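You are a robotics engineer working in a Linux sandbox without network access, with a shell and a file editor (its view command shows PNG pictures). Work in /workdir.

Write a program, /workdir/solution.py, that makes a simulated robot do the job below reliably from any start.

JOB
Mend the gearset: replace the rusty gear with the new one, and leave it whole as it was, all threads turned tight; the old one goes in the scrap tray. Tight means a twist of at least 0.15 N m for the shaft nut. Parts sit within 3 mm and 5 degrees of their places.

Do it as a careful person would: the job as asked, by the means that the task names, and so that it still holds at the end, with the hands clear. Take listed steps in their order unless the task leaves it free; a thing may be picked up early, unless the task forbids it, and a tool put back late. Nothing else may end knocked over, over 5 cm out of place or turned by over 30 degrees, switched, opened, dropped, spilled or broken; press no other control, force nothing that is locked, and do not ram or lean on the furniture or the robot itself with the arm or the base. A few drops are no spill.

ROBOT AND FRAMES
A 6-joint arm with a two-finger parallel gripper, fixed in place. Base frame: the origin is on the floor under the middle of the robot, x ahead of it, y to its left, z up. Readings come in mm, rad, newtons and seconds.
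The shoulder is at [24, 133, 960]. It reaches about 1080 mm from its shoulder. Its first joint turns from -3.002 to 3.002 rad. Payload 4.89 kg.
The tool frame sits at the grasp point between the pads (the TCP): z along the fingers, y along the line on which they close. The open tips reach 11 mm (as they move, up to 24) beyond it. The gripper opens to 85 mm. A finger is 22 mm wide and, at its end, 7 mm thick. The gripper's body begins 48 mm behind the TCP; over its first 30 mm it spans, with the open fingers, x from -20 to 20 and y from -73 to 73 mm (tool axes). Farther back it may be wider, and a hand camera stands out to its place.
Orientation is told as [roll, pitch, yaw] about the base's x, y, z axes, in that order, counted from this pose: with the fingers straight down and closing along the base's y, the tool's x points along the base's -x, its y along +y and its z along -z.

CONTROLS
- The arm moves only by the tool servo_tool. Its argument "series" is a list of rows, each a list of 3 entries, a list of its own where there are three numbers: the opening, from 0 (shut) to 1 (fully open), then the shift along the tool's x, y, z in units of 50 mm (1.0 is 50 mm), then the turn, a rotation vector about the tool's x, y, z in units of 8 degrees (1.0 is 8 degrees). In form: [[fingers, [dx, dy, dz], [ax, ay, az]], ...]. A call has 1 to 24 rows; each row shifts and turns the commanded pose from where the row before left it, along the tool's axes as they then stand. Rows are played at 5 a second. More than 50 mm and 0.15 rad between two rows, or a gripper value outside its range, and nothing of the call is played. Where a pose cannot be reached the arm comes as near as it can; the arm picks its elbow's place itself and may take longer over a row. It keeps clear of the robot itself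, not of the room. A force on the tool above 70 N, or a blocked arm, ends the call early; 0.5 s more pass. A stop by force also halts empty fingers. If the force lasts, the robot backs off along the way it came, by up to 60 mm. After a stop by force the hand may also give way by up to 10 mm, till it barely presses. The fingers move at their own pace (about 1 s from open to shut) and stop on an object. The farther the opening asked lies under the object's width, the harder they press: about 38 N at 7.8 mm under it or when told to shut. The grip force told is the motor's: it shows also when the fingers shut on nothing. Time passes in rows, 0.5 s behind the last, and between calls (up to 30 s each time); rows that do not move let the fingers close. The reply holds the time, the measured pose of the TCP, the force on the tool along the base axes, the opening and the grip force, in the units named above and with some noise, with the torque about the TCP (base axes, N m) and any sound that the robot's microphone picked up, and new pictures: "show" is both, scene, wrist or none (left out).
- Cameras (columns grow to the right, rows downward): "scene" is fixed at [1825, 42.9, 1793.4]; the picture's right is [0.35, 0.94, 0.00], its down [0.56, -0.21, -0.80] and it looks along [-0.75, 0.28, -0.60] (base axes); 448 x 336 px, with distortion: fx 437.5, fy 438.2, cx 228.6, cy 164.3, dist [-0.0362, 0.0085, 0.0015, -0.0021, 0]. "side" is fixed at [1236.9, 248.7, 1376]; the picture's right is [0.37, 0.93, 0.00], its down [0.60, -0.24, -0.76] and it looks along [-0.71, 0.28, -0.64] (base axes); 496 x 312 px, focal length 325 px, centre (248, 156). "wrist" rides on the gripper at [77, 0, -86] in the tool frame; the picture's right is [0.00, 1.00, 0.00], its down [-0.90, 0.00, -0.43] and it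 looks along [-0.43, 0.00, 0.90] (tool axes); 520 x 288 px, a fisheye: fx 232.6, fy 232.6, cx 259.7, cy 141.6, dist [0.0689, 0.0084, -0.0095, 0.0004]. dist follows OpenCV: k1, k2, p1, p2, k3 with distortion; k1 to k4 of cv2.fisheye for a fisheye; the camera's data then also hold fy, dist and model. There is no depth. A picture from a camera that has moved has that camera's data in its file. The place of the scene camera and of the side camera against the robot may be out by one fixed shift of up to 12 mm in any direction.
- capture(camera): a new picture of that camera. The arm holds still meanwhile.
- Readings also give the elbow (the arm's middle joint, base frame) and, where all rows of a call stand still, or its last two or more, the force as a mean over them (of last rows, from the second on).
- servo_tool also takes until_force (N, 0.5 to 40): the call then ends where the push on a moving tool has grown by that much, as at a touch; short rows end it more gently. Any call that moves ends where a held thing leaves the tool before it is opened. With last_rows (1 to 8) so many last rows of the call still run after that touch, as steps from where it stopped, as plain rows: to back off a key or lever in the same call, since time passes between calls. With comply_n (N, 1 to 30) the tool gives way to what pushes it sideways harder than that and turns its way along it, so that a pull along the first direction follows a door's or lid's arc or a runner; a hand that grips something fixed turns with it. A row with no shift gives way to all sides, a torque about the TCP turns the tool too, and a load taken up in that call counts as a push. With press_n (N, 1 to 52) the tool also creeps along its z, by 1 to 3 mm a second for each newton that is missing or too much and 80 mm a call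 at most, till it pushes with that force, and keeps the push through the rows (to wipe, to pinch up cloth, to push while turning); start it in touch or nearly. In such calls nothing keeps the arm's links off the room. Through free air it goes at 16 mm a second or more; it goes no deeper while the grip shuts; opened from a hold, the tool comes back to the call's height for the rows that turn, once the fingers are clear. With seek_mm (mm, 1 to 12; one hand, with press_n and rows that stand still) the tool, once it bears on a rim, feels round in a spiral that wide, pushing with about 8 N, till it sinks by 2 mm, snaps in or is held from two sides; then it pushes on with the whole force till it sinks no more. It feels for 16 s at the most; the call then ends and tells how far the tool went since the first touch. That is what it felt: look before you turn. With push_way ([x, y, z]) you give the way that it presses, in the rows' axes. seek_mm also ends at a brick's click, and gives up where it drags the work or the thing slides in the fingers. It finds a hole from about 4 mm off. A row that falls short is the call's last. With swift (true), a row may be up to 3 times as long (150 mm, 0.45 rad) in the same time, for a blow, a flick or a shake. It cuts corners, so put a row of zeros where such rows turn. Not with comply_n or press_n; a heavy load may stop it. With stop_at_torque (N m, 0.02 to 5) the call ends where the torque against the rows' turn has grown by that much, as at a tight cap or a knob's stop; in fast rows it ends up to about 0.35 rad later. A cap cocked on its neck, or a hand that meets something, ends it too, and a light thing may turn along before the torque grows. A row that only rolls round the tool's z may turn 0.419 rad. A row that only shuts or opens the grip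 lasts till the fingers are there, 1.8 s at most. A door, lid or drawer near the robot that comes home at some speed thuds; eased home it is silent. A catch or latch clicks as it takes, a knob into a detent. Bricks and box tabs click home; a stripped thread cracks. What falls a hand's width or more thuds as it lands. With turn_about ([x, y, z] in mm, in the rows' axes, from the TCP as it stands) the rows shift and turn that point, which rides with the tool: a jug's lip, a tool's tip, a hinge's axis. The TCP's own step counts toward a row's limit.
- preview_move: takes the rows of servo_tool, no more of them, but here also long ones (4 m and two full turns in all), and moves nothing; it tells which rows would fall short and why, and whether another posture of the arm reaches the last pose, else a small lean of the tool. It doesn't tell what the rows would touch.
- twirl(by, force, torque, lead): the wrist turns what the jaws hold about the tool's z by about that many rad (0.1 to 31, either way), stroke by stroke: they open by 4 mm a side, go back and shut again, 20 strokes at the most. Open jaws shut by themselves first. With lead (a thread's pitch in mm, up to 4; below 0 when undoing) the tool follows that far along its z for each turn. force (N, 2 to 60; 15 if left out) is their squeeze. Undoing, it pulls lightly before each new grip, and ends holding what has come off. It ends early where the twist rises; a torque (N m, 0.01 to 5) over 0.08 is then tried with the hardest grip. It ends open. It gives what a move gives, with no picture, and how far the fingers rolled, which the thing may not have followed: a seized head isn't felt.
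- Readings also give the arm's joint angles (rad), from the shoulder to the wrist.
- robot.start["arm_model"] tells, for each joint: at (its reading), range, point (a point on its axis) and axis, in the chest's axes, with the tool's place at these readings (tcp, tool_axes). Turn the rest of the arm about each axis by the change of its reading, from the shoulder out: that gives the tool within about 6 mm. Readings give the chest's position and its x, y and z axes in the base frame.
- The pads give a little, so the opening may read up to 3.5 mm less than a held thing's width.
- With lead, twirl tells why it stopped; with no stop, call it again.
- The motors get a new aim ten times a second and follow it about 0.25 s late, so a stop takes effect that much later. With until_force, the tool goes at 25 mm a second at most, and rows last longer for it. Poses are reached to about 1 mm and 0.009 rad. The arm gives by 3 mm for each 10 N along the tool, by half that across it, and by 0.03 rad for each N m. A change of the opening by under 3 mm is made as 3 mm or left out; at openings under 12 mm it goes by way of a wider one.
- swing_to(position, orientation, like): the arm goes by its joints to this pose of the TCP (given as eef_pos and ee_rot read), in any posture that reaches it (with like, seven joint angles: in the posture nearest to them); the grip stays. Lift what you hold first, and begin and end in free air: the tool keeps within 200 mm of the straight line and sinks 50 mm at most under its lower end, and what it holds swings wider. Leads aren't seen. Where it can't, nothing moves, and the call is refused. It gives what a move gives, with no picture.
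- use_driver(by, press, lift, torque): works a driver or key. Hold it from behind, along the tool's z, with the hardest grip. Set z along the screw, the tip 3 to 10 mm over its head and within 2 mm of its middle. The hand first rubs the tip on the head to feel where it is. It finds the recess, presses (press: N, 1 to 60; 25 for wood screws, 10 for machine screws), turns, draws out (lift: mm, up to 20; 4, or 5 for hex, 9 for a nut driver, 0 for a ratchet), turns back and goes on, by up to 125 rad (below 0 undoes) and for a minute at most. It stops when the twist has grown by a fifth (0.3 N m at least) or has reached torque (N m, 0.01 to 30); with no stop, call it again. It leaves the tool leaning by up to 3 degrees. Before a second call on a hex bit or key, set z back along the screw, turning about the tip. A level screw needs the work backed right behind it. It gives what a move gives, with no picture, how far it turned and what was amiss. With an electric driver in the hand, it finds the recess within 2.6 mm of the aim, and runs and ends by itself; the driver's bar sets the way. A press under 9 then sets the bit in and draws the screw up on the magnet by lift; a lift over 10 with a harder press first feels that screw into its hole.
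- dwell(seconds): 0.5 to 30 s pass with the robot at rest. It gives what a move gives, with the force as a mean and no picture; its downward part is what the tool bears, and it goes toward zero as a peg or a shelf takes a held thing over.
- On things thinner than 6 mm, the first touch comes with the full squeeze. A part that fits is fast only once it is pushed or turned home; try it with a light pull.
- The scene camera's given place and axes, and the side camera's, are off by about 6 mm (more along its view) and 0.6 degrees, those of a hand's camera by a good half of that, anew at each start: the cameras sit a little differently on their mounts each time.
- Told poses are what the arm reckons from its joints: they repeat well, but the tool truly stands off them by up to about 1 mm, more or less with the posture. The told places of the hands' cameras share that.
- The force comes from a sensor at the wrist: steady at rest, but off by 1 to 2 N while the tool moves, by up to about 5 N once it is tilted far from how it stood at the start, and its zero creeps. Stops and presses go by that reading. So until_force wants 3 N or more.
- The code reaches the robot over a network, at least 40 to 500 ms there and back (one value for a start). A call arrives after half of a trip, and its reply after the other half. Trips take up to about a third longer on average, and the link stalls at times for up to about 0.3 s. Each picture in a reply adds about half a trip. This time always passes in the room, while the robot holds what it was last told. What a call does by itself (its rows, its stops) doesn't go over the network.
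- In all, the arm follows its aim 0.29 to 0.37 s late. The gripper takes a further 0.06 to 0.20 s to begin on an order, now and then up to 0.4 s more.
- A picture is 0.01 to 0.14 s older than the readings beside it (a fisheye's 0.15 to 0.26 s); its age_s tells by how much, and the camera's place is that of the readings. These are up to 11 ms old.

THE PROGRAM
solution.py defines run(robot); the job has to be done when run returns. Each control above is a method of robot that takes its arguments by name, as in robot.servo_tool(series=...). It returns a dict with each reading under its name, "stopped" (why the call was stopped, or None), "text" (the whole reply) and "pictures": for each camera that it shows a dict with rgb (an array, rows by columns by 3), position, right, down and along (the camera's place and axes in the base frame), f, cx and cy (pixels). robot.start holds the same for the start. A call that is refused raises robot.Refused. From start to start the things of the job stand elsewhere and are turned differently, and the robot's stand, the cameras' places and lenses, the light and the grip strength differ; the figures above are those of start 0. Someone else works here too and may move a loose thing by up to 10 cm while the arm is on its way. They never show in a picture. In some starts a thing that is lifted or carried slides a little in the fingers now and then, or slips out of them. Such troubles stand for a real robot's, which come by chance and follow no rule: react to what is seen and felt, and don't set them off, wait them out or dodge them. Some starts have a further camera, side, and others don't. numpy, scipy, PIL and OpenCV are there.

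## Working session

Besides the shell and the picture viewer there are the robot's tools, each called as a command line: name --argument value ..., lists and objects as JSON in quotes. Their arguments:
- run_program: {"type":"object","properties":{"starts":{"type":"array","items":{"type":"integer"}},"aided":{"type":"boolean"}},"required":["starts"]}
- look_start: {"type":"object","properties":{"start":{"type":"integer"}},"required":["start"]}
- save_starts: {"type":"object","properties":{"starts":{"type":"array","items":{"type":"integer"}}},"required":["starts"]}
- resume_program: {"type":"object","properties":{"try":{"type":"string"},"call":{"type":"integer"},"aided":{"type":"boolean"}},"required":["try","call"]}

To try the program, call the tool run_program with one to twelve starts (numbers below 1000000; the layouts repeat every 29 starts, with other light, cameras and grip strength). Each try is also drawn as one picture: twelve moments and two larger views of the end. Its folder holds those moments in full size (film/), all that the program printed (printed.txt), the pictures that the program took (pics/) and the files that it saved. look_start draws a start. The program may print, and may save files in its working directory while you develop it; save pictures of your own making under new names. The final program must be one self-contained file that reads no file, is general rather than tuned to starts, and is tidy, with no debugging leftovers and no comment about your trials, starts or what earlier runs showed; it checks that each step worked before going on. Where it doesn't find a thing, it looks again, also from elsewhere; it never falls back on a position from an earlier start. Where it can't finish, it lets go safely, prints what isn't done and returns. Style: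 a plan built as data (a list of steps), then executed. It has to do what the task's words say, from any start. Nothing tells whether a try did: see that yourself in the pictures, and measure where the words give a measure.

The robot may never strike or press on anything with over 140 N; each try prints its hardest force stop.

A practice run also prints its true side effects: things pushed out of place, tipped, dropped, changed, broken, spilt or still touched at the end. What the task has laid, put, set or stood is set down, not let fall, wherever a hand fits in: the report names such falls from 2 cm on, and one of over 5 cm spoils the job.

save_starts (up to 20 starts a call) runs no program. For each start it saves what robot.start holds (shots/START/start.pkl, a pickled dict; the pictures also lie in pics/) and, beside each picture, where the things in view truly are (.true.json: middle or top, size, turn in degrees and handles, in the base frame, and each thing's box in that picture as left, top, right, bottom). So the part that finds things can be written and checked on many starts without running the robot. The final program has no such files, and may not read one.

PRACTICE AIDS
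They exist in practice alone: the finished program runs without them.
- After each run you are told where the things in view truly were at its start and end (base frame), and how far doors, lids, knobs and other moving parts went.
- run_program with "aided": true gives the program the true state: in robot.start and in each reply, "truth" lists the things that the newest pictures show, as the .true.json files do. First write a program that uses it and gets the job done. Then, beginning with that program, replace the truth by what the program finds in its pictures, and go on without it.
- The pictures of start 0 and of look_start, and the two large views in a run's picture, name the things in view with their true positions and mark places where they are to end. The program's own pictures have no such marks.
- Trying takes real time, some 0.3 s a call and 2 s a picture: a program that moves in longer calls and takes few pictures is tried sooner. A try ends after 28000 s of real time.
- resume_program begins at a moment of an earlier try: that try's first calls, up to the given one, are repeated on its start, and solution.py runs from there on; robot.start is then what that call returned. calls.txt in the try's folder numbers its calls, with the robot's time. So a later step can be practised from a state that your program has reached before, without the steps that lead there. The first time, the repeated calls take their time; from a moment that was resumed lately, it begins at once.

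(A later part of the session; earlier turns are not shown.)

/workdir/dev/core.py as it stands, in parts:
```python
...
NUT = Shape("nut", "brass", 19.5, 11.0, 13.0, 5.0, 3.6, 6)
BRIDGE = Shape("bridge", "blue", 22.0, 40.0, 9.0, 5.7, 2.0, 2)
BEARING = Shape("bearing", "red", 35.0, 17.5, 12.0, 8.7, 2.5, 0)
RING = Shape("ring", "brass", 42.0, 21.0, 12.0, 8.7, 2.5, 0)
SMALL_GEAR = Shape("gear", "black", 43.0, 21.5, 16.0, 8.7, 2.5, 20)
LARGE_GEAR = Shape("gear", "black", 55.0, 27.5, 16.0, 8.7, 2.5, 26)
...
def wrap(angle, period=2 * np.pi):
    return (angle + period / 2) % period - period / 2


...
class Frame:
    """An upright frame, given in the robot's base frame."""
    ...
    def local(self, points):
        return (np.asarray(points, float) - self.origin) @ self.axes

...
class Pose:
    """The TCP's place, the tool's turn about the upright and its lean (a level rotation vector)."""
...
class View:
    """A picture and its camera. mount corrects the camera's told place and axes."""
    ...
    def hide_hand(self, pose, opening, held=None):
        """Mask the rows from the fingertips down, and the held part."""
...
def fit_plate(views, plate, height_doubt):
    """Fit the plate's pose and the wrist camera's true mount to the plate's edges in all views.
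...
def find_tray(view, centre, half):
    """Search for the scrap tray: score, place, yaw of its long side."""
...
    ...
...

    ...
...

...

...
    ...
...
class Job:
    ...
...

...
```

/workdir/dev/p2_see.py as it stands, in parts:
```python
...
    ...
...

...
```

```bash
        around = box((TRAY[0] + 20, TRAY[1] + 20), yaw, 3.0, 110) - tray
        kernels.append((tray - around) / (tray + around).sum())
    empty = [cv2.filter2D(-top.seen.astype(np.float32), -1, kernels[0], borderType=cv2.BORDER_CONSTANT)]
    score, where, index = best_match(evidence, kernels)
    return score, top.points[where], yaws[index]


# ---------------------------------------------------------------------------------------------
# The bench
# ---------------------------------------------------------------------------------------------

def hand_points(opening):
    """Points on the skin of the hand and its camera, in the tool's frame."""
    half, tip = opening / 2, tip_reach(opening)
    layers = [(0, 11, half + 7), (12, 11, half + 10), (28, 11, half + 17), (42, 14, min(74, half + 34)),
              (58, 20, 74), (85, 20, 74), (100, 40, 45), (170, 45, 45)]
    points = [(x * wide, side * y, tip - up) for up, wide, span in layers for x in (-1, 0, 1)
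              for side in (-1, 1) for y in ((half, span) if up < 50 else (0, span / 2, span))]
    points += [(x, y, z) for x in (50, 78, 105) for y in (-26, 0, 26) for z in (-66, -115)]
    return np.array(points, float)


class Bench:
    """What stands on the bench, as a map of heights."""

    CELL = 2.0
    HALF = (520.0, 320.0)
    LEVELS = np.array([0, 3, 10, 24, 32, 50, 70, 104, 135, 170, 215, 270])

    def __init__(self):
        self.points = grid((0, 0, 0), self.HALF, self.CELL)
        self.x, self.y = self.points[..., 0], self.points[..., 1]
        self.busy = np.ones(self.x.shape, bool)
        self.red = np.zeros(self.x.shape, bool)
        self.tall = np.zeros(self.x.shape)
        self.gearset = np.zeros(self.x.shape)
        for half_x, half_y, top in (PLATE, (72, 44, 16), (60, 33, 25), (54, 29, 69), (43, 18, STACK_TOP)):
            self.gearset[(abs(self.x) <= half_x) & (abs(self.y) <= half_y)] = top

    def update(self, view):
        top = TopView(view, (0, 0, 0), self.HALF, self.CELL)
        away = np.linalg.norm(self.points[..., :2] - view.place[:2], axis=-1) / view.place[2]
        shown = ndimage.binary_erosion(top.seen, iterations=2) & (away < 1.0)
        shown &= ~self.behind_gearset(view)
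        self.busy[shown] = top.busy(2.0)[shown] > 0.5
        self.red[shown] = top.tones[shown, 1] > 0.3

    def behind_gearset(self, view):
        """The cells that the gearset covers in this view."""
        corners = [(x * half_x, y * half_y, top) for x in (-1, 1) for y in (-1, 1)
                   for half_x, half_y, top in ((58, 33, 0), (58, 33, 69), (46, 21, STACK_TOP))]
        rays = corners - view.place
        shadow = view.place + rays * (view.place[2] / -rays[:, 2:])
        mask = np.zeros(self.x.shape, np.uint8)
        cv2.fillConvexPoly(mask, cv2.convexHull(self.cells(shadow).astype(np.int32)), 1)
        return mask > 0

    def cells(self, places):
        return (np.asarray(places)[..., :2] + self.HALF) / self.CELL

    def room(self, blocked):
        return cv2.distanceTransform((~blocked).astype(np.uint8), cv2.DIST_L2, 5) * self.CELL

    def things(self):
        """The cells that loose things, the bench's edges and the unseen take up."""
        busy = self.busy & (self.room(self.gearset > 0) > 7)
        busy = ndimage.binary_opening(busy, iterations=1, border_value=1)
        bare, count = ndimage.label(~ndimage.binary_closing(busy, iterations=2, border_value=1))
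        sizes = np.bincount(bare.ravel(), minlength=2)
        return bare != 1 + sizes[1:].argmax()

    def note_tall_things(self):
        """Broad things behind the gearset may be tall: take them for steep slopes."""
        things = self.things() & ~ndimage.binary_dilation(self.red, iterations=6)
        broad = self.room(self.room(~things) > 42) < 46
        self.tall = np.where(broad & (self.y > 0), 2.2 * self.room(~broad) + 10, 0.0)

    def clearance(self, opening, spare=None):
        """A function that tells how much room the hand has at a pose. spare: place and radius of
        a part that is not to count."""
        things = self.things()
        if spare is not None:
            things &= np.hypot(self.x - spare[0][0], self.y - spare[0][1]) > spare[1]
        heights = np.maximum.reduce([self.gearset, self.tall, things * TRAY[2]])
        rooms = np.array([self.room(heights > level) for level in self.LEVELS])
        hand = hand_points(opening)

        def room_at(pose):
            points = pose.place + hand @ pose.axes.T
            column, row = np.clip(self.cells(points).round().astype(int), 0,
                                  np.array(self.x.shape[::-1]) - 1).T
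            level = np.maximum(np.searchsorted(self.LEVELS, points[:, 2] - 2) - 1, 0)
            return min(40.0, np.where(points[:, 2] > HIGH - 30, 40.0, rooms[level, row, column]).min())

        return room_at

    def free_spots(self, shape):
        """Places to lay a part down with room for the fingers, the best first."""
        room = self.room(self.things() | (self.gearset > 0))
        if shape.kind == "bridge":
            room = ndimage.minimum_filter1d(room, int(2 * SHAFT_OFFSET / self.CELL), axis=1)
        short = np.maximum(shape.width / 2 + 42 - room, 0)
        cost = np.hypot(self.x, 2 * np.maximum(self.y + 120, 0)) + 12 * short
        cost[(room < shape.width / 2 + 14) | (self.y > 20)] = np.inf
        for _ in range(12):
            best = np.unravel_index(cost.argmin(), cost.shape)
            if np.isinf(cost[best]):
                return
            yield self.points[best]
            cost[np.hypot(self.x - self.x[best], self.y - self.y[best]) < 30] = np.inf

E
cat > p3_job.py <<'E'

# ---------------------------------------------------------------------------------------------
# The steps
# ---------------------------------------------------------------------------------------------

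class Job:
    TRIES = 7
    OVERVIEWS = [(0, -170), (0, -30), (-250, -170), (-250, -10), (250, -170), (250, -30)]
    CLOSE_VIEWS = [((0, -45), QUARTER), ((80, -45), QUARTER), ((-80, -45), QUARTER),
                   ((-80, 0), 0.0), ((-80, -60), 0.0), ((0, 45), -QUARTER)]

    def __init__(self, robot):
        self.robot = robot
        self.arm = Arm(robot)
        self.parts = {name: Part(name, *rest) for name, *rest in PARTS}
        self.parts["new gear"].on_shaft = False
        self.mount = np.zeros(6)
        self.bench = Bench()
        self.rusty_side = None
        self.tray = None

    def do(self, action, name):
        """Do one step of the plan, trying again where it goes wrong."""
        part = self.parts.get(name)
        for _ in range(self.TRIES):
            try:
                return getattr(self, action)(*([part] if part else []))
            except Trouble as trouble:
                print(f"{action} {name or ''}: {trouble}")
                self.recover(part, trouble)
        raise Unfinished("it went wrong too often")

    def recover(self, part, trouble):
        try:
            if self.arm.held is not None:
                self.lay_aside(self.arm.held)
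            else:
                self.clear_off()
        except Trouble as more:
            print(f"  and then: {more}")
            self.clear_off()

    def clear_off(self):
        if self.rusty_side is not None:
            self.arm.rise(TRAVEL, slowly=10)

    # Looking -----------------------------------------------------------------------------------

    def look(self):
        arm = self.arm
        view = View(arm.picture(), arm.frame, self.mount)
        view.hide_hand(arm.measured(), arm.opening, arm.held and arm.held.shape)
        return view

    def go(self, goal, exact=False):
        """Travel to a pose by the first way that keeps clear of what stands on the bench."""
        arm = self.arm
        arm.rise(min(TRAVEL, goal.place[2]))
        start = arm.aim
        room_at = self.bench.clearance(max(arm.jaws, arm.opening))
        front = [Pose((p.place[0], min(p.place[1], -20.0), p.place[2]), p.yaw, p.lean) for p in (start, goal)]
        top = max(HIGH, start.place[2], goal.place[2])
        enough = min(15.0, room_at(start), room_at(goal)) - 3
        for via in ([], front, [start.at(top), goal.at(top)]):
            stops = [start, *via, goal]
            if all(room_at(pose) > enough for a, b in zip(stops, stops[1:]) for pose in arm.line(a, b, 15.0)):
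                break
        arm.travel(goal, via, exact)

    def look_at(self, place, ahead=15.0, height=TRAVEL):
        """A picture from nearly straight above a place."""
        room_at = self.bench.clearance(max(self.arm.jaws, self.arm.opening))
        choices = []
        for rise in (0.0, 90.0, 180.0):
            for back in (0.0, 40.0, 80.0):
                for yaw in np.radians(np.arange(-180, 181, 30)):
                    eye = at_height(place, height + rise - CAMERA[2]) - (ahead + back) * rot_z(yaw)[:, 0]
                    pose = camera_pose(eye, yaw)
                    if self.arm.reaches(pose) and room_at(pose) > 12:
                        choices.append((rise + 2 * back + 10 * abs(yaw), pose))
        if not choices:
            raise Trouble("no pose to look from")
        self.go(min(choices, key=lambda choice: choice[0])[1])
        view = self.look()
        self.bench.update(view)
        return view

    def overview(self, x, y):
        """A picture from high up, from as near to this place as the arm gets."""
        pose = camera_pose((x, y, HIGH - CAMERA[2]), QUARTER)
        for _ in range(30):
            if self.arm.reaches(pose):
                break
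            inward = -10 if np.hypot(*self.arm.frame.base(pose.place)[:2]) > 550 else 10
            pose = Pose(pose.place + inward * self.arm.outward(pose.place), pose.yaw)
        self.go(pose)
        view = self.look()
        self.bench.update(view)
        return view

    # The survey --------------------------------------------------------------------------------

    def plate_sightings(self):
        """Pictures in which to search for the gearset: the first ones, then from other places."""
        arm, start = self.arm, self.robot.start["pictures"]
        yield list(start.values())
        for turn in np.radians([0, 45, 90, 45, 0, -45, -90]):
            arm.travel(Pose(arm.shoulder + rot_z(turn) @ [480.0, 0.0, 140.0], turn))
            yield [arm.picture(camera) for camera in start]

    def survey(self):
        arm = self.arm
        arm.use_frame(Frame())
        self.rusty_side = None
        arm.rise(USUAL_BENCH + HIGH + 10)
        arm.set_jaws(FULL)
        for pictures in self.plate_sightings():
            score, place, yaw = max((find_plate(View(picture, arm.frame), at_height(arm.shoulder, USUAL_BENCH),
                                                1000.0, 5.0, np.radians(np.arange(0, 180, 5)))
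                                     for picture in pictures), key=lambda found: found[0])
            if score > 0.45 and self.centre_on_plate(place, yaw):
                break
            arm.use_frame(Frame())
        else:
            raise Unfinished("the gearset was not found")
        self.calibrate()
        for x, y in self.OVERVIEWS:
            view = self.overview(x, y)
            self.note_loose_things(view)
        self.bench.note_tall_things()

    def centre_on_plate(self, place, yaw):
        """Look at the supposed plate from above, and take its frame if it is the plate."""
        arm = self.arm
        bearing = np.arctan2(*(place - arm.shoulder)[1::-1])
        arm.use_frame(Frame(place, bearing - QUARTER + wrap(yaw - bearing + QUARTER, np.pi)))
        arm.travel(camera_pose((0.0, -90.0, HIGH - CAMERA[2]), QUARTER))
        view = self.look()
        score, place, yaw = max((find_plate(view, (0.0, 0.0, z), 200.0, 2.5, np.radians(np.arange(-12, 13, 2)))
                                 for z in (-45, -30, -15, 0, 15, 30, 45)), key=lambda found: found[0])
        if score > 0.55:
            arm.use_frame(Frame(arm.frame.base(place), arm.frame.yaw + yaw))
        return score > 0.55

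    def calibrate(self):
        """Measure the gearset's frame and the camera's mount, and see which gear is rusty."""
        arm = self.arm
        pictures = [(arm.picture(), arm.measured())]
        lift = 0.0
        for place, yaw in self.CLOSE_VIEWS:
            pose = camera_pose(at_height(place, TRAVEL + 20 - CAMERA[2]), yaw)
            if arm.reaches(pose):
                arm.travel(pose)
                pictures.append((arm.picture(), arm.measured()))
        views = []
        for picture, pose in pictures:
            views.append(View(picture, arm.frame))
            views[-1].hide_hand(pose, FULL)
        plate, _, scatter, share = fit_plate(views, np.zeros(4), 30.0)
        if scatter > 0.6 or share < 0.4:
            raise Trouble("the base plate's edges do not fit")
        redness = [np.mean([self.redness(view, plate, side) for view in views]) for side in (-1, 1)]
        side = 1 if redness[1] > redness[0] else -1
        if abs(redness[1] - redness[0]) < 0.05:
            raise Trouble("neither gear looks rusty")

        nut = plate[:3] + rot_z(plate[3]) @ [side * SHAFT_OFFSET, 0.0, STACK_TOP]
        arm.jaws = 0.0
        arm.travel(Pose(nut + [0.0, 0.0, tip_reach(0) + 18], plate[3]))
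        if not arm.lower(nut[2] + tip_reach(0) - 18, force=4.0, step=1.5):
            raise Trouble("the nut was not felt where it was seen")
        arm.play([arm.aim] * 3)
        plate[2] = arm.height - tip_reach(0) - STACK_TOP
        arm.rise(plate[2] + TRAVEL, slowly=6)
        arm.travel(arm.aim)
        plate, self.mount, scatter, share = fit_plate(views, plate, 0.01)
        arm.use_frame(Frame(arm.frame.base(plate[:3]), arm.frame.yaw + plate[3]))
        arm.set_jaws(FULL)
        self.rusty_side = side
        self.note("calib", frame=(arm.frame.origin, arm.frame.yaw), mount=self.mount, scatter=scatter, share=share, redness=redness)

    @staticmethod
    def redness(view, plate, side):
        """How red the rim of the lowest gear on one shaft is."""
        angles = np.linspace(0, 2 * np.pi, 48)
        rim = np.array([[(side * SHAFT_OFFSET + 25 * np.cos(a), 25 * np.sin(a), z) for a in angles] for z in (36, 41)])
        rgb, _ = view.sample(plate[:3] + rim @ rot_z(plate[3]).T)
        return float(np.mean(ramp(tones(rgb)[..., 1] - bench_tones(tones(view.rgb))[1], 0.1, 0.3)))

    # Handling ----------------------------------------------------------------------------------

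    def seat_pose(self, part):
        """The tool's pose with the part held on its seat."""
        x = part.shaft * self.rusty_side * SHAFT_OFFSET
        return Pose((x, 0.0, part.seat + grip_height(part.shape)))

    def close_on(self, part, pose):
        """Come down around a part and grip it."""
        arm = self.arm
        arm.jaws = part.shape.width + 14
        self.go(pose.at(TRAVEL), exact=True)
        self.check("above", part)
        arm.lower(pose.place[2] + part.shape.height + 8, step=20.0)
        self.check("near", part)
        if arm.lower(pose.place[2]):
            raise Trouble(f"something is in the fingers' way at the {part.name}")
        arm.play([arm.aim] * 2)
        if not arm.grip(part):
            arm.release(part.shape.width + 14)
            return False
        self.check("gripped", part)
        return True

    def unscrew(self, nut):
        arm = self.arm
        pose = self.seat_pose(nut)
        arm.jaws = nut.shape.width + 16
        self.go(pose.at(TRAVEL), exact=True)
        if arm.lower(pose.place[2]):
            raise Trouble(f"something is in the fingers' way at the {nut.name}")
        for _ in range(8):
            end = arm.twirl(by=-31, lead=-PITCH)
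            if "come off" in end:
                arm.held, arm.jaws = nut, nut.shape.width - 9
                return True
            if "nothing" in end:
                arm.release(nut.shape.width + 16)
                return False
        arm.release(nut.shape.width + 16)
        raise Trouble(f"the {nut.name} does not come off")

    def grasp_pose(self, shape, place, yaws):
        """The pose with the most room in which to hold a part at a place, and that room."""
        room_at = self.bench.clearance(shape.width + 14, (place, shape.radius + 7))
        choices = []
        for cost, yaw in yaws:
            pose = Pose(place + [0.0, 0.0, grip_height(shape)], yaw)
            if self.arm.reaches(pose) and self.arm.reaches(pose.at(TRAVEL)):
                room = min(room_at(pose.at(z)) for z in (pose.place[2], pose.place[2] + 40, TRAVEL))
                choices.append((min(room, 12.0) - cost, room, pose))
        if not choices:
            return None, 0.0
        _, room, pose = max(choices, key=lambda choice: choice[0])
        return pose, room

    def pick_up(self, part):
        """Get the part into the hand from wherever it is, and lift it clear."""
        arm, shape = self.arm, part.shape
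        if part.on_shaft:
            found = self.unscrew(part) if shape is NUT else self.close_on(part, self.seat_pose(part))
            if not found:
                part.on_shaft = False
                raise Trouble(f"the {part.name} is not on its shaft")
        else:
            self.locate(part)
            if part.on_shaft:
                return self.pick_up(part)
            step = 2 * np.pi / (shape.fold or 24)
            first = wrap(part.turn, step) if shape.fold else 0.0
            yaws = [(abs(yaw), yaw) for yaw in first + step * np.arange(-14, 15)]
            pose, _ = self.grasp_pose(shape, part.place, yaws)
            if pose is None:
                raise Unfinished(f"the {part.name} is out of reach")
            if not self.close_on(part, pose):
                raise Trouble(f"the {part.name} was not where it was seen")
        part.on_shaft = False
        part.place = at_height(arm.aim.place, 0.0)
        arm.rise(TRAVEL, slowly=12)
        self.check("lifted", part)

    def set_down(self, pose, gap):
        """Lower the held part till it rests, and let go. Tells whether it came to rest about
        where the pose says; if not, it is still held."""
        arm = self.arm
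        part, z = arm.held, pose.place[2]
        self.go(pose.at(TRAVEL))
        self.check("over spot", part)
        touched = arm.lower(z + 14, step=20.0) or arm.lower(z - 9, force=4.0, step=2.0)
        if touched and arm.height > z + 9:
            arm.rise(TRAVEL)
            return False
        self.check("down", part)
        part.place, part.turn = at_height(arm.aim.place, z - grip_height(part.shape)), arm.aim.yaw
        arm.release(part.shape.width + gap)
        arm.rise(TRAVEL, slowly=6)
        return True

    def lay_aside(self, part):
        """Set the held part down on a free spot of the bench."""
        self.arm.rise(TRAVEL, slowly=12)
        for _ in range(4):
            for spot in self.bench.free_spots(part.shape):
                yaws = [(2 * abs(yaw), yaw) for yaw in np.radians([0] if part.shape is BRIDGE else [0, 30, -30, 60, 90])]
                pose, room = self.grasp_pose(part.shape, spot, yaws)
                if room > 6:
                    break
            else:
                break
            if self.set_down(pose, 10):
                self.locate(part)
                return
            self.bench.busy |= np.hypot(self.bench.x - spot[0], self.bench.y - spot[1]) < part.shape.radius + 10
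        raise Unfinished(f"there is no free spot for the {part.name}")

    def slide_on(self, part):
        """Lower the held part over its shaft. Tells how far above its seat it stopped."""
        arm = self.arm
        pose = self.seat_pose(part)
        self.go(pose.at(TRAVEL), exact=True)
        self.check("over shaft", part)
        tip = SHAFT_TOP + grip_height(part.shape)
        if not arm.lower(tip + 5, force=8.0, step=10.0):
            if not arm.lower(max(tip - 22, pose.place[2] - 5), force=8.0, step=2.0):
                arm.lower(pose.place[2] - 5, force=8.0, step=3.0)
        arm.play([arm.aim] * 3)
        self.check("slid", part)
        return arm.height - pose.place[2]

    # The steps of the plan ---------------------------------------------------------------------

    def take_off(self, part):
        if part.on_shaft:
            self.overview(*self.OVERVIEWS[0])
        else:
            self.locate(part)
        if part.on_shaft:
            self.pick_up(part)
            self.lay_aside(part)

    def scrap(self, part):
        arm = self.arm
        self.find_the_tray()
        self.pick_up(part)
        self.find_the_tray()
        place, yaw = self.tray
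        room_at = self.bench.clearance(part.shape.width + 6, (place, 110))
        out = arm.outward(place)
        for lean in np.radians([0, 5, 10, 15, 20, 25, 30]):
            poses = [Pose(at_height(place, 0), yaw + QUARTER * turn, lean * np.cross(out, [0, 0, 1])[:2]) for turn in (1, -1)]
            poses = [Pose(p.place - grip_height(part.shape) * p.axes[:, 2] + [0, 0, TRAY_FLOOR + part.shape.radius * np.sin(lean)], p.yaw, p.lean) for p in poses]
            poses = [p for p in poses if arm.reaches(p) and arm.reaches(p.at(TRAVEL))]
            if poses:
                break
        else:
            raise Unfinished("the scrap tray is out of reach")
        if not self.set_down(max(poses, key=lambda p: min(room_at(p), 15) - abs(p.yaw - 1)), 6):
            raise Trouble("the gear met something over the tray")
        self.locate(part)

    def put_on(self, part):
        arm = self.arm
        self.pick_up(part)
        short = self.slide_on(part)
        self.note("short", name=part.name, short=short)
        if short > (5.0 if part.shape is BEARING else 2.0):
            raise Trouble(f"the {part.name} stopped {short:.1f} mm above its seat")
        part.on_shaft = True
        arm.release(part.shape.width + 10)
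        if part.shape is BEARING:
            top = part.seat + part.shape.height + tip_reach(20)
            arm.rise(top + 10)
            arm.set_jaws(21.0)
            arm.lower(top - 3, force=4.0, step=1.5)
            arm.play([arm.aim] * 3)
            self.note("pressed0", name=part.name, short=arm.height - top, force=arm.force)
            arm.press(48.0)
            self.note("pressed1", name=part.name, short=arm.height - top, force=arm.force)
            arm.rise(top + 5, slowly=10)
            arm.lower(top - 3, force=4.0, step=1.5)
            arm.play([arm.aim] * 3)
            self.note("pressed2", name=part.name, short=arm.height - top, force=arm.force)
        arm.rise(TRAVEL, slowly=6)
        self.check("put on", part)

    def screw_on(self, nut):
        arm = self.arm
        self.pick_up(nut)
        short = self.slide_on(nut)
        self.note("short", name=nut.name, short=short)
        nut.on_shaft = True
        self.turn_tight(nut)

    def turn_tight(self, nut):
        arm = self.arm
        for _ in range(6):
            end = arm.twirl(by=31, lead=PITCH, torque=NUT_TORQUE)
            self.note("twirl", end=end, short=arm.height - self.seat_pose(nut).place[2])
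            if "nothing" in end:
                nut.on_shaft = False
                raise Trouble(f"the {nut.name} is not on its shaft")
            if "torque asked" in end:
                break
        else:
            raise Trouble(f"the {nut.name} does not get tight")
        nut.turn = arm.aim.yaw
        arm.release(nut.shape.width + 12)
        arm.rise(TRAVEL, slowly=6)
        self.check("tight", nut)

    def tighten(self, nut):
        arm = self.arm
        pose = self.seat_pose(nut)
        arm.jaws = nut.shape.width + 14
        self.go(Pose(at_height(pose.place, TRAVEL), wrap(nut.turn, np.pi / 3)), exact=True)
        if arm.lower(pose.place[2] + 0.5):
            raise Trouble(f"something is in the fingers' way at the {nut.name}")
        self.turn_tight(nut)

    def withdraw(self):
        self.arm.jaws = FULL
        self.overview(*self.OVERVIEWS[0])

    def note(self, *a, **k):
        pass

    def check(self, *a):
        pass


def run(robot):
    job = Job(robot)
    for number, (action, name) in enumerate(PLAN):
        try:
            job.note("step", action=action, name=name)
            job.do(action, name)
        except (Unfinished, Trouble, robot.Refused) as reason:
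            print(f"Stopped at '{action} {name or ''}': {reason}")
            return
    print("The gearset is mended.")
E
cat > p9_aid.py <<'E'

# ======================= development only =======================
import pickle, traceback
LOG = []
class Spy:
    def __init__(s, r):
        s._r = r; s.start = r.start; s.Refused = r.Refused; s.n = 0; s.truth = r.start.get('truth', []); s.keep('start', {}, r.start)
    def keep(s, name, k, r):
        r = dict(r)
        if r.get('pictures'):
            r['pictures'] = {c: {**p, 'rgb': cv2.imencode('.png', p['rgb'])[1]} for c, p in r['pictures'].items()}
        LOG.append(('call', s.n, name, k, r))
    def __getattr__(s, name):
        def f(**k):
            r = getattr(s._r, name)(**k); s.n += 1; s.keep(name, k, r); s.truth = r.get('truth', []); return r
        return f
_Job = Job
class Job(_Job):
    def note(self, tag, **k):
        LOG.append(('note', self.robot.n, tag, k, self.arm.reply.get('t')))
    def look(self):
        v = _Job.look(self)
        self.note('look', pose=vars(self.arm.measured()), opening=self.arm.opening, held=self.arm.held and self.arm.held.name)
        return v
    def recover(self, part, trouble):
        self.note('trouble', text=str(trouble), name=part and part.name)
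        _Job.recover(self, part, trouble)
#AID
_run = run
def run(robot):
    try:
        _run(Spy(robot))
    except Exception:
        traceback.print_exc(); print(traceback.format_exc()[-900:])
    finally:
        pickle.dump(LOG, open('log.pkl', 'wb'))
E
cat > p8_truth.py <<'E'
TRUE = {'first nut': 'shaft nut', 'second nut': 'shaft nut', 'first bearing': 'ball bearing', 'second bearing': 'ball bearing', 'synchro ring': 'brass synchro ring'}
_Job2 = Job
class Job(_Job2):
    def check(self, tag, part):
        self.arm.play([self.arm.aim] * 2)
        self.look(); self.note('check', what=tag, name=part.name)
    def true(self, name):
        return [(self.arm.frame.local(t['centre']), np.radians(t['yaw']) - self.arm.frame.yaw, t) for t in self.robot.truth if t['name'] == TRUE.get(name, name)]
    def note_loose_things(self, view):
        for p, y, t in self.true('new gear'): self.parts['new gear'].place = at_height(p, 0)
        for p, y, t in self.true('scrap tray'): self.tray = (p, y)
    def find_the_tray(self):
        self.look_at(self.tray[0], ahead=35, height=TRAVEL + 80); self.note('traylook')
        for p, y, t in self.true('scrap tray'): self.tray = (p, wrap(y, np.pi))
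    def mine(self, part):
        c = self.true(part.name)
        for o in self.parts.values():
            if o is not part and o.shape is part.shape:
                q = self.seat_pose(o).place if o.on_shaft else o.place
                c = [x for x in c if apart(x[0], q) > 8]
        return min(c, key=lambda x: apart(x[0], part.place)) if c else None
    def locate(self, part):
        self.arm.jaws = FULL
        for i in range(6):
            self.look_at(part.place, ahead=35 if part.shape is BRIDGE else 15); self.note('locate', name=part.name)
            c = self.mine(part)
            if c is None:
                for xy in self.OVERVIEWS:
                    self.overview(*xy); self.note('search', name=part.name); c = self.mine(part)
                    if c: break
                else: raise Unfinished('lost ' + part.name)
            p, y, t = c
            moved = apart(p, part.place)
            part.place = at_height(p, t['foot_top_z'][0] - self.arm.frame.origin[2]); part.turn = y
            if apart(p, self.seat_pose(part).place) < 4 and p[2] > 25:
                part.on_shaft = True; print('  back on shaft', t); return
            if moved < 8: break
            print('  found', part.name, p.round(), 'moved', round(moved), 'tilt', t['tilt'])
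        if t['tilt'] > 8: raise Unfinished('tilted %s' % t)
E
cat > build.sh <<'E'
#!/bin/bash
cd /workdir/dev
case $1 in
 aided) python3 - <<'P'
s=''.join(open(f).read() for f in ('p1_base.py','p2_see.py','p3_job.py'))
open('../solution.py','w').write(s+open('p9_aid.py').read().replace('#AID',open('p8_truth.py').read()))
P
;;
 spy) cat p1_base.py p2_see.py p3_job.py p9_aid.py > ../solution.py;;
 final) cat p1_base.py p2_see.py p3_job.py > ../solution.py;;
esac
cat p1_base.py p2_see.py p3_job.py > core.py
python3 -m py_compile ../solution.py && wc -l ../solution.py
E
chmod +x build.sh; ./build.sh aided; python3 -m pyflakes ../solution.py 2>&1 | head
```

```text
1166 ../solution.py
python3.13: No module named pyflakes
```

```bash
cd /workdir/dev && cat > map2.py <<'E'
import pickle,time
from core import *
out=[]
for s in range(30,42):
    o=pickle.load(open(f'../runs/010_start{s}/out.pkl','rb'))
    T={t['name']:t for _,r in o for t in r.get('truth',[])}
    b=T['bridge plate']; F=Frame([*b['centre'][:2],720],np.radians(b['yaw']))
    rs=[r for _,r in o if 'wrist' in r.get('pictures',{})]
    def view(r,mount=np.zeros(6)):
        v=View(r['pictures']['wrist'],F,mount); v.hide_hand(Pose(F.local(r['eef_pos']),r['ee_rot'][2]-F.yaw),85); return v
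    t=time.time()
    plate,mount,sc,sh=fit_plate([view(rs[i]) for i in (2,3,4,5,6)],np.zeros(4),.01)
    t1=time.time()-t
    red=[np.mean([Job.redness(view(rs[i],mount),plate,side) for i in (2,3,4,5,6)]) for side in (-1,1)]
    B=Bench(); t=time.time()
    for i in (1,2): B.update(view(rs[i],mount))
    B.note_tall_things(); t2=time.time()-t; t=time.time(); f=B.clearance(50); t3=time.time()-t
    tr=find_tray(view(rs[2],mount),(0,0,0),(450,300)); tt=T['scrap tray']
    print(s,plate.round(2),mount[:3].round(1),round(sc,2),round(sh,2),np.round(red,2),'%.2f %.2f %.2f'%(t1,t2,t3),'tray %.2f'%tr[0],(tr[1]-F.local(tt['centre'])).round(),round(np.degrees(wrap(tr[2]+F.yaw-np.radians(tt['yaw']),np.pi))))
    im=np.stack([B.things()*120+B.busy*60,np.clip(B.tall,0,255),B.gearset*2],-1).astype(np.uint8)
    for sh in (NUT,NUT,BRIDGE,BEARING,BEARING,SMALL_GEAR,LARGE_GEAR,RING):
        p=next(B.free_spots(sh),None)
        if p is None: print('none',sh); continue
        m=np.hypot(np.maximum(abs(B.x-p[0])-(25 if sh is BRIDGE else 0),0),B.y-p[1])<(15 if sh is BRIDGE else sh.radius)+4
        B.busy|=m; im[m]=255
    out.append(im[::-1])
M=np.vstack([np.hstack(out[i:i+3]) for i in range(0,12,3)])
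cv2.imwrite('../v/a.png',M[...,::-1])
E
python3 map2.py
```

```text
30 [-0.75  0.83 -0.    0.  ] [ 0.7  4.  -3.4] 0.12 0.82 [0.36 0.  ] 0.28 0.11 0.02 tray 0.91 [2. 3. 0.] 2
31 [ 0.62 -1.2  -0.   -0.  ] [-3.4  1.1  0.4] 0.19 0.76 [0.34 0.  ] 0.33 0.09 0.02 tray 0.92 [3. 0. 0.] 0
32 [-0.01 -0.4   0.    0.  ] [0.9 2.1 6.1] 0.14 0.7 [0.35 0.  ] 0.30 0.07 0.02 tray 0.91 [2. 1. 0.] 1
33 [0.78 0.41 0.   0.  ] [ 2.  -1.6  1.6] 0.12 0.8 [0.33 0.  ] 0.28 0.08 0.02 tray 0.59 [7. 1. 0.] 1
34 [ 0.26 -0.42 -0.   -0.  ] [-3.1  4.3  0.1] 0.18 0.84 [0.33 0.  ] 0.31 0.08 0.02 tray 0.90 [4. 2. 0.] 2
35 [ 0.21 -0.24 -0.    0.01] [ 4.3  0.6 -1.5] 0.11 0.8 [0.36 0.  ] 0.29 0.08 0.02 tray 0.52 [-1.  2.  0.] -1
36 [ 0.93 -0.2   0.   -0.  ] [1.4 0.1 1.5] 0.18 0.8 [0.32 0.  ] 0.31 0.07 0.02 tray 0.75 [6. 1. 0.] 2
37 [ 0.66 -0.02 -0.   -0.  ] [-1.7  0.9 -2.7] 0.16 0.8 [0.37 0.  ] 0.27 0.09 0.02 tray 0.57 [-0.  1.  0.] -1
38 [-0.02  0.03 -0.   -0.  ] [-1.   1.3 -7.1] 0.15 0.72 [0.4  0.01] 0.31 0.07 0.02 tray 0.56 [4. 2. 0.] 0
39 [-0.4   0.27  0.    0.  ] [-1.8  0.   4.2] 0.19 0.71 [0.36 0.  ] 0.34 0.07 0.02 tray 0.61 [6. 0. 0.] 1
40 [-1.07 -0.95 -0.    0.01] [-1.3  2.8 -6.3] 0.14 0.83 [0.38 0.  ] 0.34 0.08 0.02 tray 0.93 [0. 2. 0.] -2
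41 [ 0.23 -0.04 -0.    0.01] [ 0.9  0.9 -3.9] 0.13 0.77 [0.37 0.  ] 0.29 0.07 0.02 tray 0.85 [4. 3. 0.] 1
```

View /workdir/v/a.png

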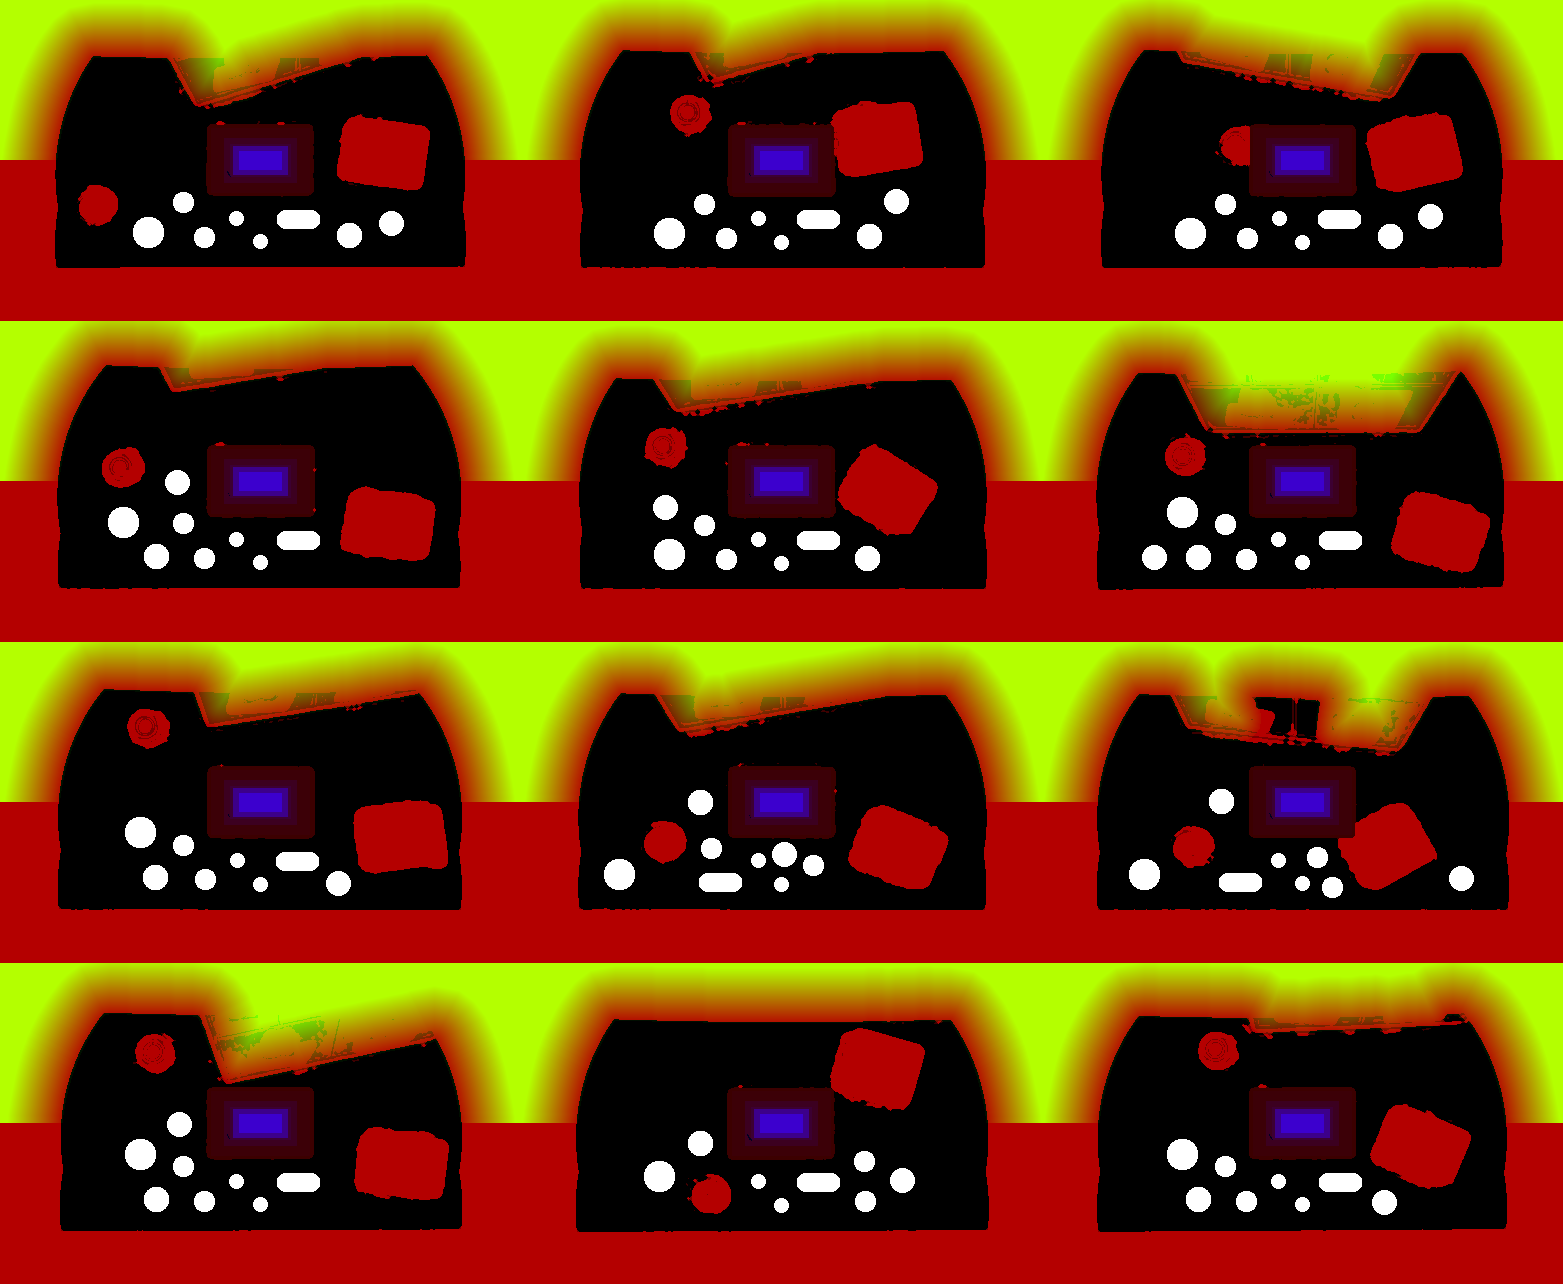

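```bash
cd /workdir/dev && python3 - <<'E'
s=open('p2_see.py').read()
s=s.replace('''        things = self.things() & ~ndimage.binary_dilation(self.red, iterations=6)
''','''        things = self.things()
        areas, _ = ndimage.label(self.room(things) > 14)
        things |= self.room((areas > 0) & (areas != areas[self.gearset > 0].max())) < 18
        things &= self.room(self.red) > 12
''')
s=s.replace("+ 12 * short","+ 40 * short")
s=s.replace('''    empty = [cv2.filter2D(-top.seen.astype(np.float32), -1, kernels[0], borderType=cv2.BORDER_CONSTANT)]\n''','')
open('p2_see.py','w').write(s)
E
./build.sh aided; python3 map2.py >/dev/null
```

```text
1168 ../solution.py
/workdir/dev/core.py:612: RuntimeWarning: overflow encountered in multiply
  return cv2.distanceTransform((~blocked).astype(np.uint8), cv2.DIST_L2, 5) * self.CELL
```

run_program --starts '[42,43]' --aided true

```text
start 42: the program ran to its end; ended at 486 s after 78 calls; force stops 0; side effects: none; picture: runs/011_start42/film.png
truly, at the start (base frame, mm): small silver gear middle [465.0, 490.0, 753.0], turned 0.0 degrees; new gear middle [83.0, 522.0, 728.0], turned 60.0 degrees; brass synchro ring middle [415.0, 490.0, 767.0], turned 0.0 degrees; large black gear middle [465.0, 490.0, 781.0], turned 0.0 degrees; small black gear middle [415.0, 490.0, 781.0], turned 0.0 degrees; ball bearing middle [415.0, 490.0, 795.0], turned 0.0 degrees; ball bearing middle [465.0, 490.0, 795.0], turned 0.0 degrees; bridge plate middle [440.0, 490.0, 805.0], turned 0.0 degrees; shaft nut middle [415.0, 490.0, 816.0], turned 0.0 degrees; shaft nut middle [465.0, 490.0, 816.0], turned 0.0 degrees; rusty gear middle [415.0, 490.0, 753.0], turned 0.0 degrees; scrap top [628.0, 484.0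, 724.0], turned 3.0 degrees; gearset leaflet middle [491.0, 751.0, 853.0], turned -17.0 degrees; scrap tray middle [628.0, 484.0, 735.0], turned 3.0 degrees
truly, at the end (base frame, mm): small silver gear middle [465.0, 490.0, 753.0], turned 0.0 degrees; new gear middle [83.0, 522.0, 728.0], turned 60.0 degrees; brass synchro ring middle [415.0, 490.0, 767.0], turned 0.0 degrees; large black gear middle [465.0, 490.0, 781.0], turned 0.0 degrees; small black gear middle [415.0, 490.0, 781.0], turned 0.0 degrees; ball bearing middle [415.0, 490.0, 795.0], turned 0.0 degrees; ball bearing middle [465.0, 490.0, 795.0], turned 0.0 degrees; bridge plate middle [440.0, 490.0, 805.0], turned 0.0 degrees; shaft nut middle [440.0, 327.0, 726.0], turned 177.0 degrees; shaft nut middle [459.0, 403.0, 730.0], turned 94.0 degrees; rusty gear middle [415.0, 490.0, 753.0], turned 0.0 degrees; scrap top [628.0, 484.0, 724.0], turned 3.0 degrees; scrap tray middle [628.0, 484.0, 735.0], turned 3.0 degrees; gearset leaflet middle [491.0, 751.0, 853.0], turned -17.0 degrees
solution.py:612: RuntimeWarning: overflow encountered in multiply
  return cv2.distanceTransform((~blocked).astype(np.uint8), cv2.DIST_L2, 5) * self.CELL
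take_off second nut: the second nut left the fingers
  found second nut [ 20. -86.  11.] moved 87 tilt 90
Stopped at 'take_off second nut': tilted {'name': 'shaft nut', 'centre': [459.0, 403.0, 730.0], 'size': [22.0, 20.0, 13.0], 'yaw': 94.0, 'tilt': 90, 'foot_top_z': [715.0, 744.0]}

start 43: the program ran to its end; ended at 1894 s after 802 calls; force stops 0; side effects: none; picture: runs/011_start43/film.png
truly, at the start (base frame, mm): small silver gear middle [817.0, 18.0, 753.0], turned -45.0 degrees; new gear middle [667.0, 104.0, 728.0], turned -113.0 degrees; brass synchro ring middle [781.0, 53.0, 767.0], turned -45.0 degrees; large black gear middle [817.0, 18.0, 781.0], turned -45.0 degrees; small black gear middle [781.0, 53.0, 781.0], turned -45.0 degrees; ball bearing middle [781.0, 53.0, 795.0], turned -45.0 degrees; ball bearing middle [817.0, 18.0, 795.0], turned -45.0 degrees; bridge plate middle [799.0, 35.0, 805.0], turned -45.0 degrees; shaft nut middle [781.0, 53.0, 816.0], turned -45.0 degrees; shaft nut middle [817.0, 18.0, 816.0], turned -45.0 degrees; rusty gear middle [781.0, 53.0, 753.0], turned -45.0 degrees; scrap top [927.0, -118.0, 724.0], turned -41.0 degrees; gearset leaflet middle [898.0, 219.0, 853.0], turned -39.0 degrees
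truly, at the end (base frame, mm): small silver gear middle [817.0, 18.0, 753.0], turned -45.0 degrees; new gear middle [781.0, 53.0, 753.0], turned -109.0 degrees; large black gear middle [816.0, 18.0, 781.0], turned -45.0 degrees; small black gear middle [781.0, 53.0, 781.0], turned -45.0 degrees; ball bearing middle [782.0, 53.0, 795.0], turned -45.0 degrees; ball bearing middle [817.0, 17.0, 795.0], turned -45.0 degrees; bridge plate middle [799.0, 36.0, 805.0], turned -45.0 degrees; shaft nut middle [781.0, 53.0, 816.0], turned 170.0 degrees; shaft nut middle [817.0, 17.0, 816.0], turned 152.0 degrees; rusty gear middle [927.0, -116.0, 732.0], turned 49.0 degrees; scrap top [927.0, -118.0, 724.0], turned -41.0 degrees; gearset leaflet middle [898.0, 219.0, 853.0], turned -39.0 degrees; scrap tray middle [927.0, -118.0, 735.0], turned -41.0 degrees
solution.py:612: RuntimeWarning: overflow encountered in multiply
  return cv2.distanceTransform((~blocked).astype(np.uint8), cv2.DIST_L2, 5) * self.CELL
take_off first bearing: the first bearing left the fingers
  back on shaft {'name': 'ball bearing', 'centre': [781.0, 53.0, 795.0], 'size': [35.0, 35.0, 12.0], 'yaw': -45.0, 'tilt': 0, 'foot_top_z': [789.0, 801.0]}
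take_off first bearing: the first bearing left the fingers
  back on shaft {'name': 'ball bearing', 'centre': [781.0, 53.0, 796.0], 'size': [35.0, 35.0, 12.0], 'yaw': -45.0, 'tilt': 2, 'foot_top_z': [789.0, 802.0]}
put_on synchro ring: the synchro ring stopped 25.2 mm above its seat
put_on second bearing: the arm was stopped while lifting
put_on second bearing: the arm was stopped while lifting
The gearset is mended.
```

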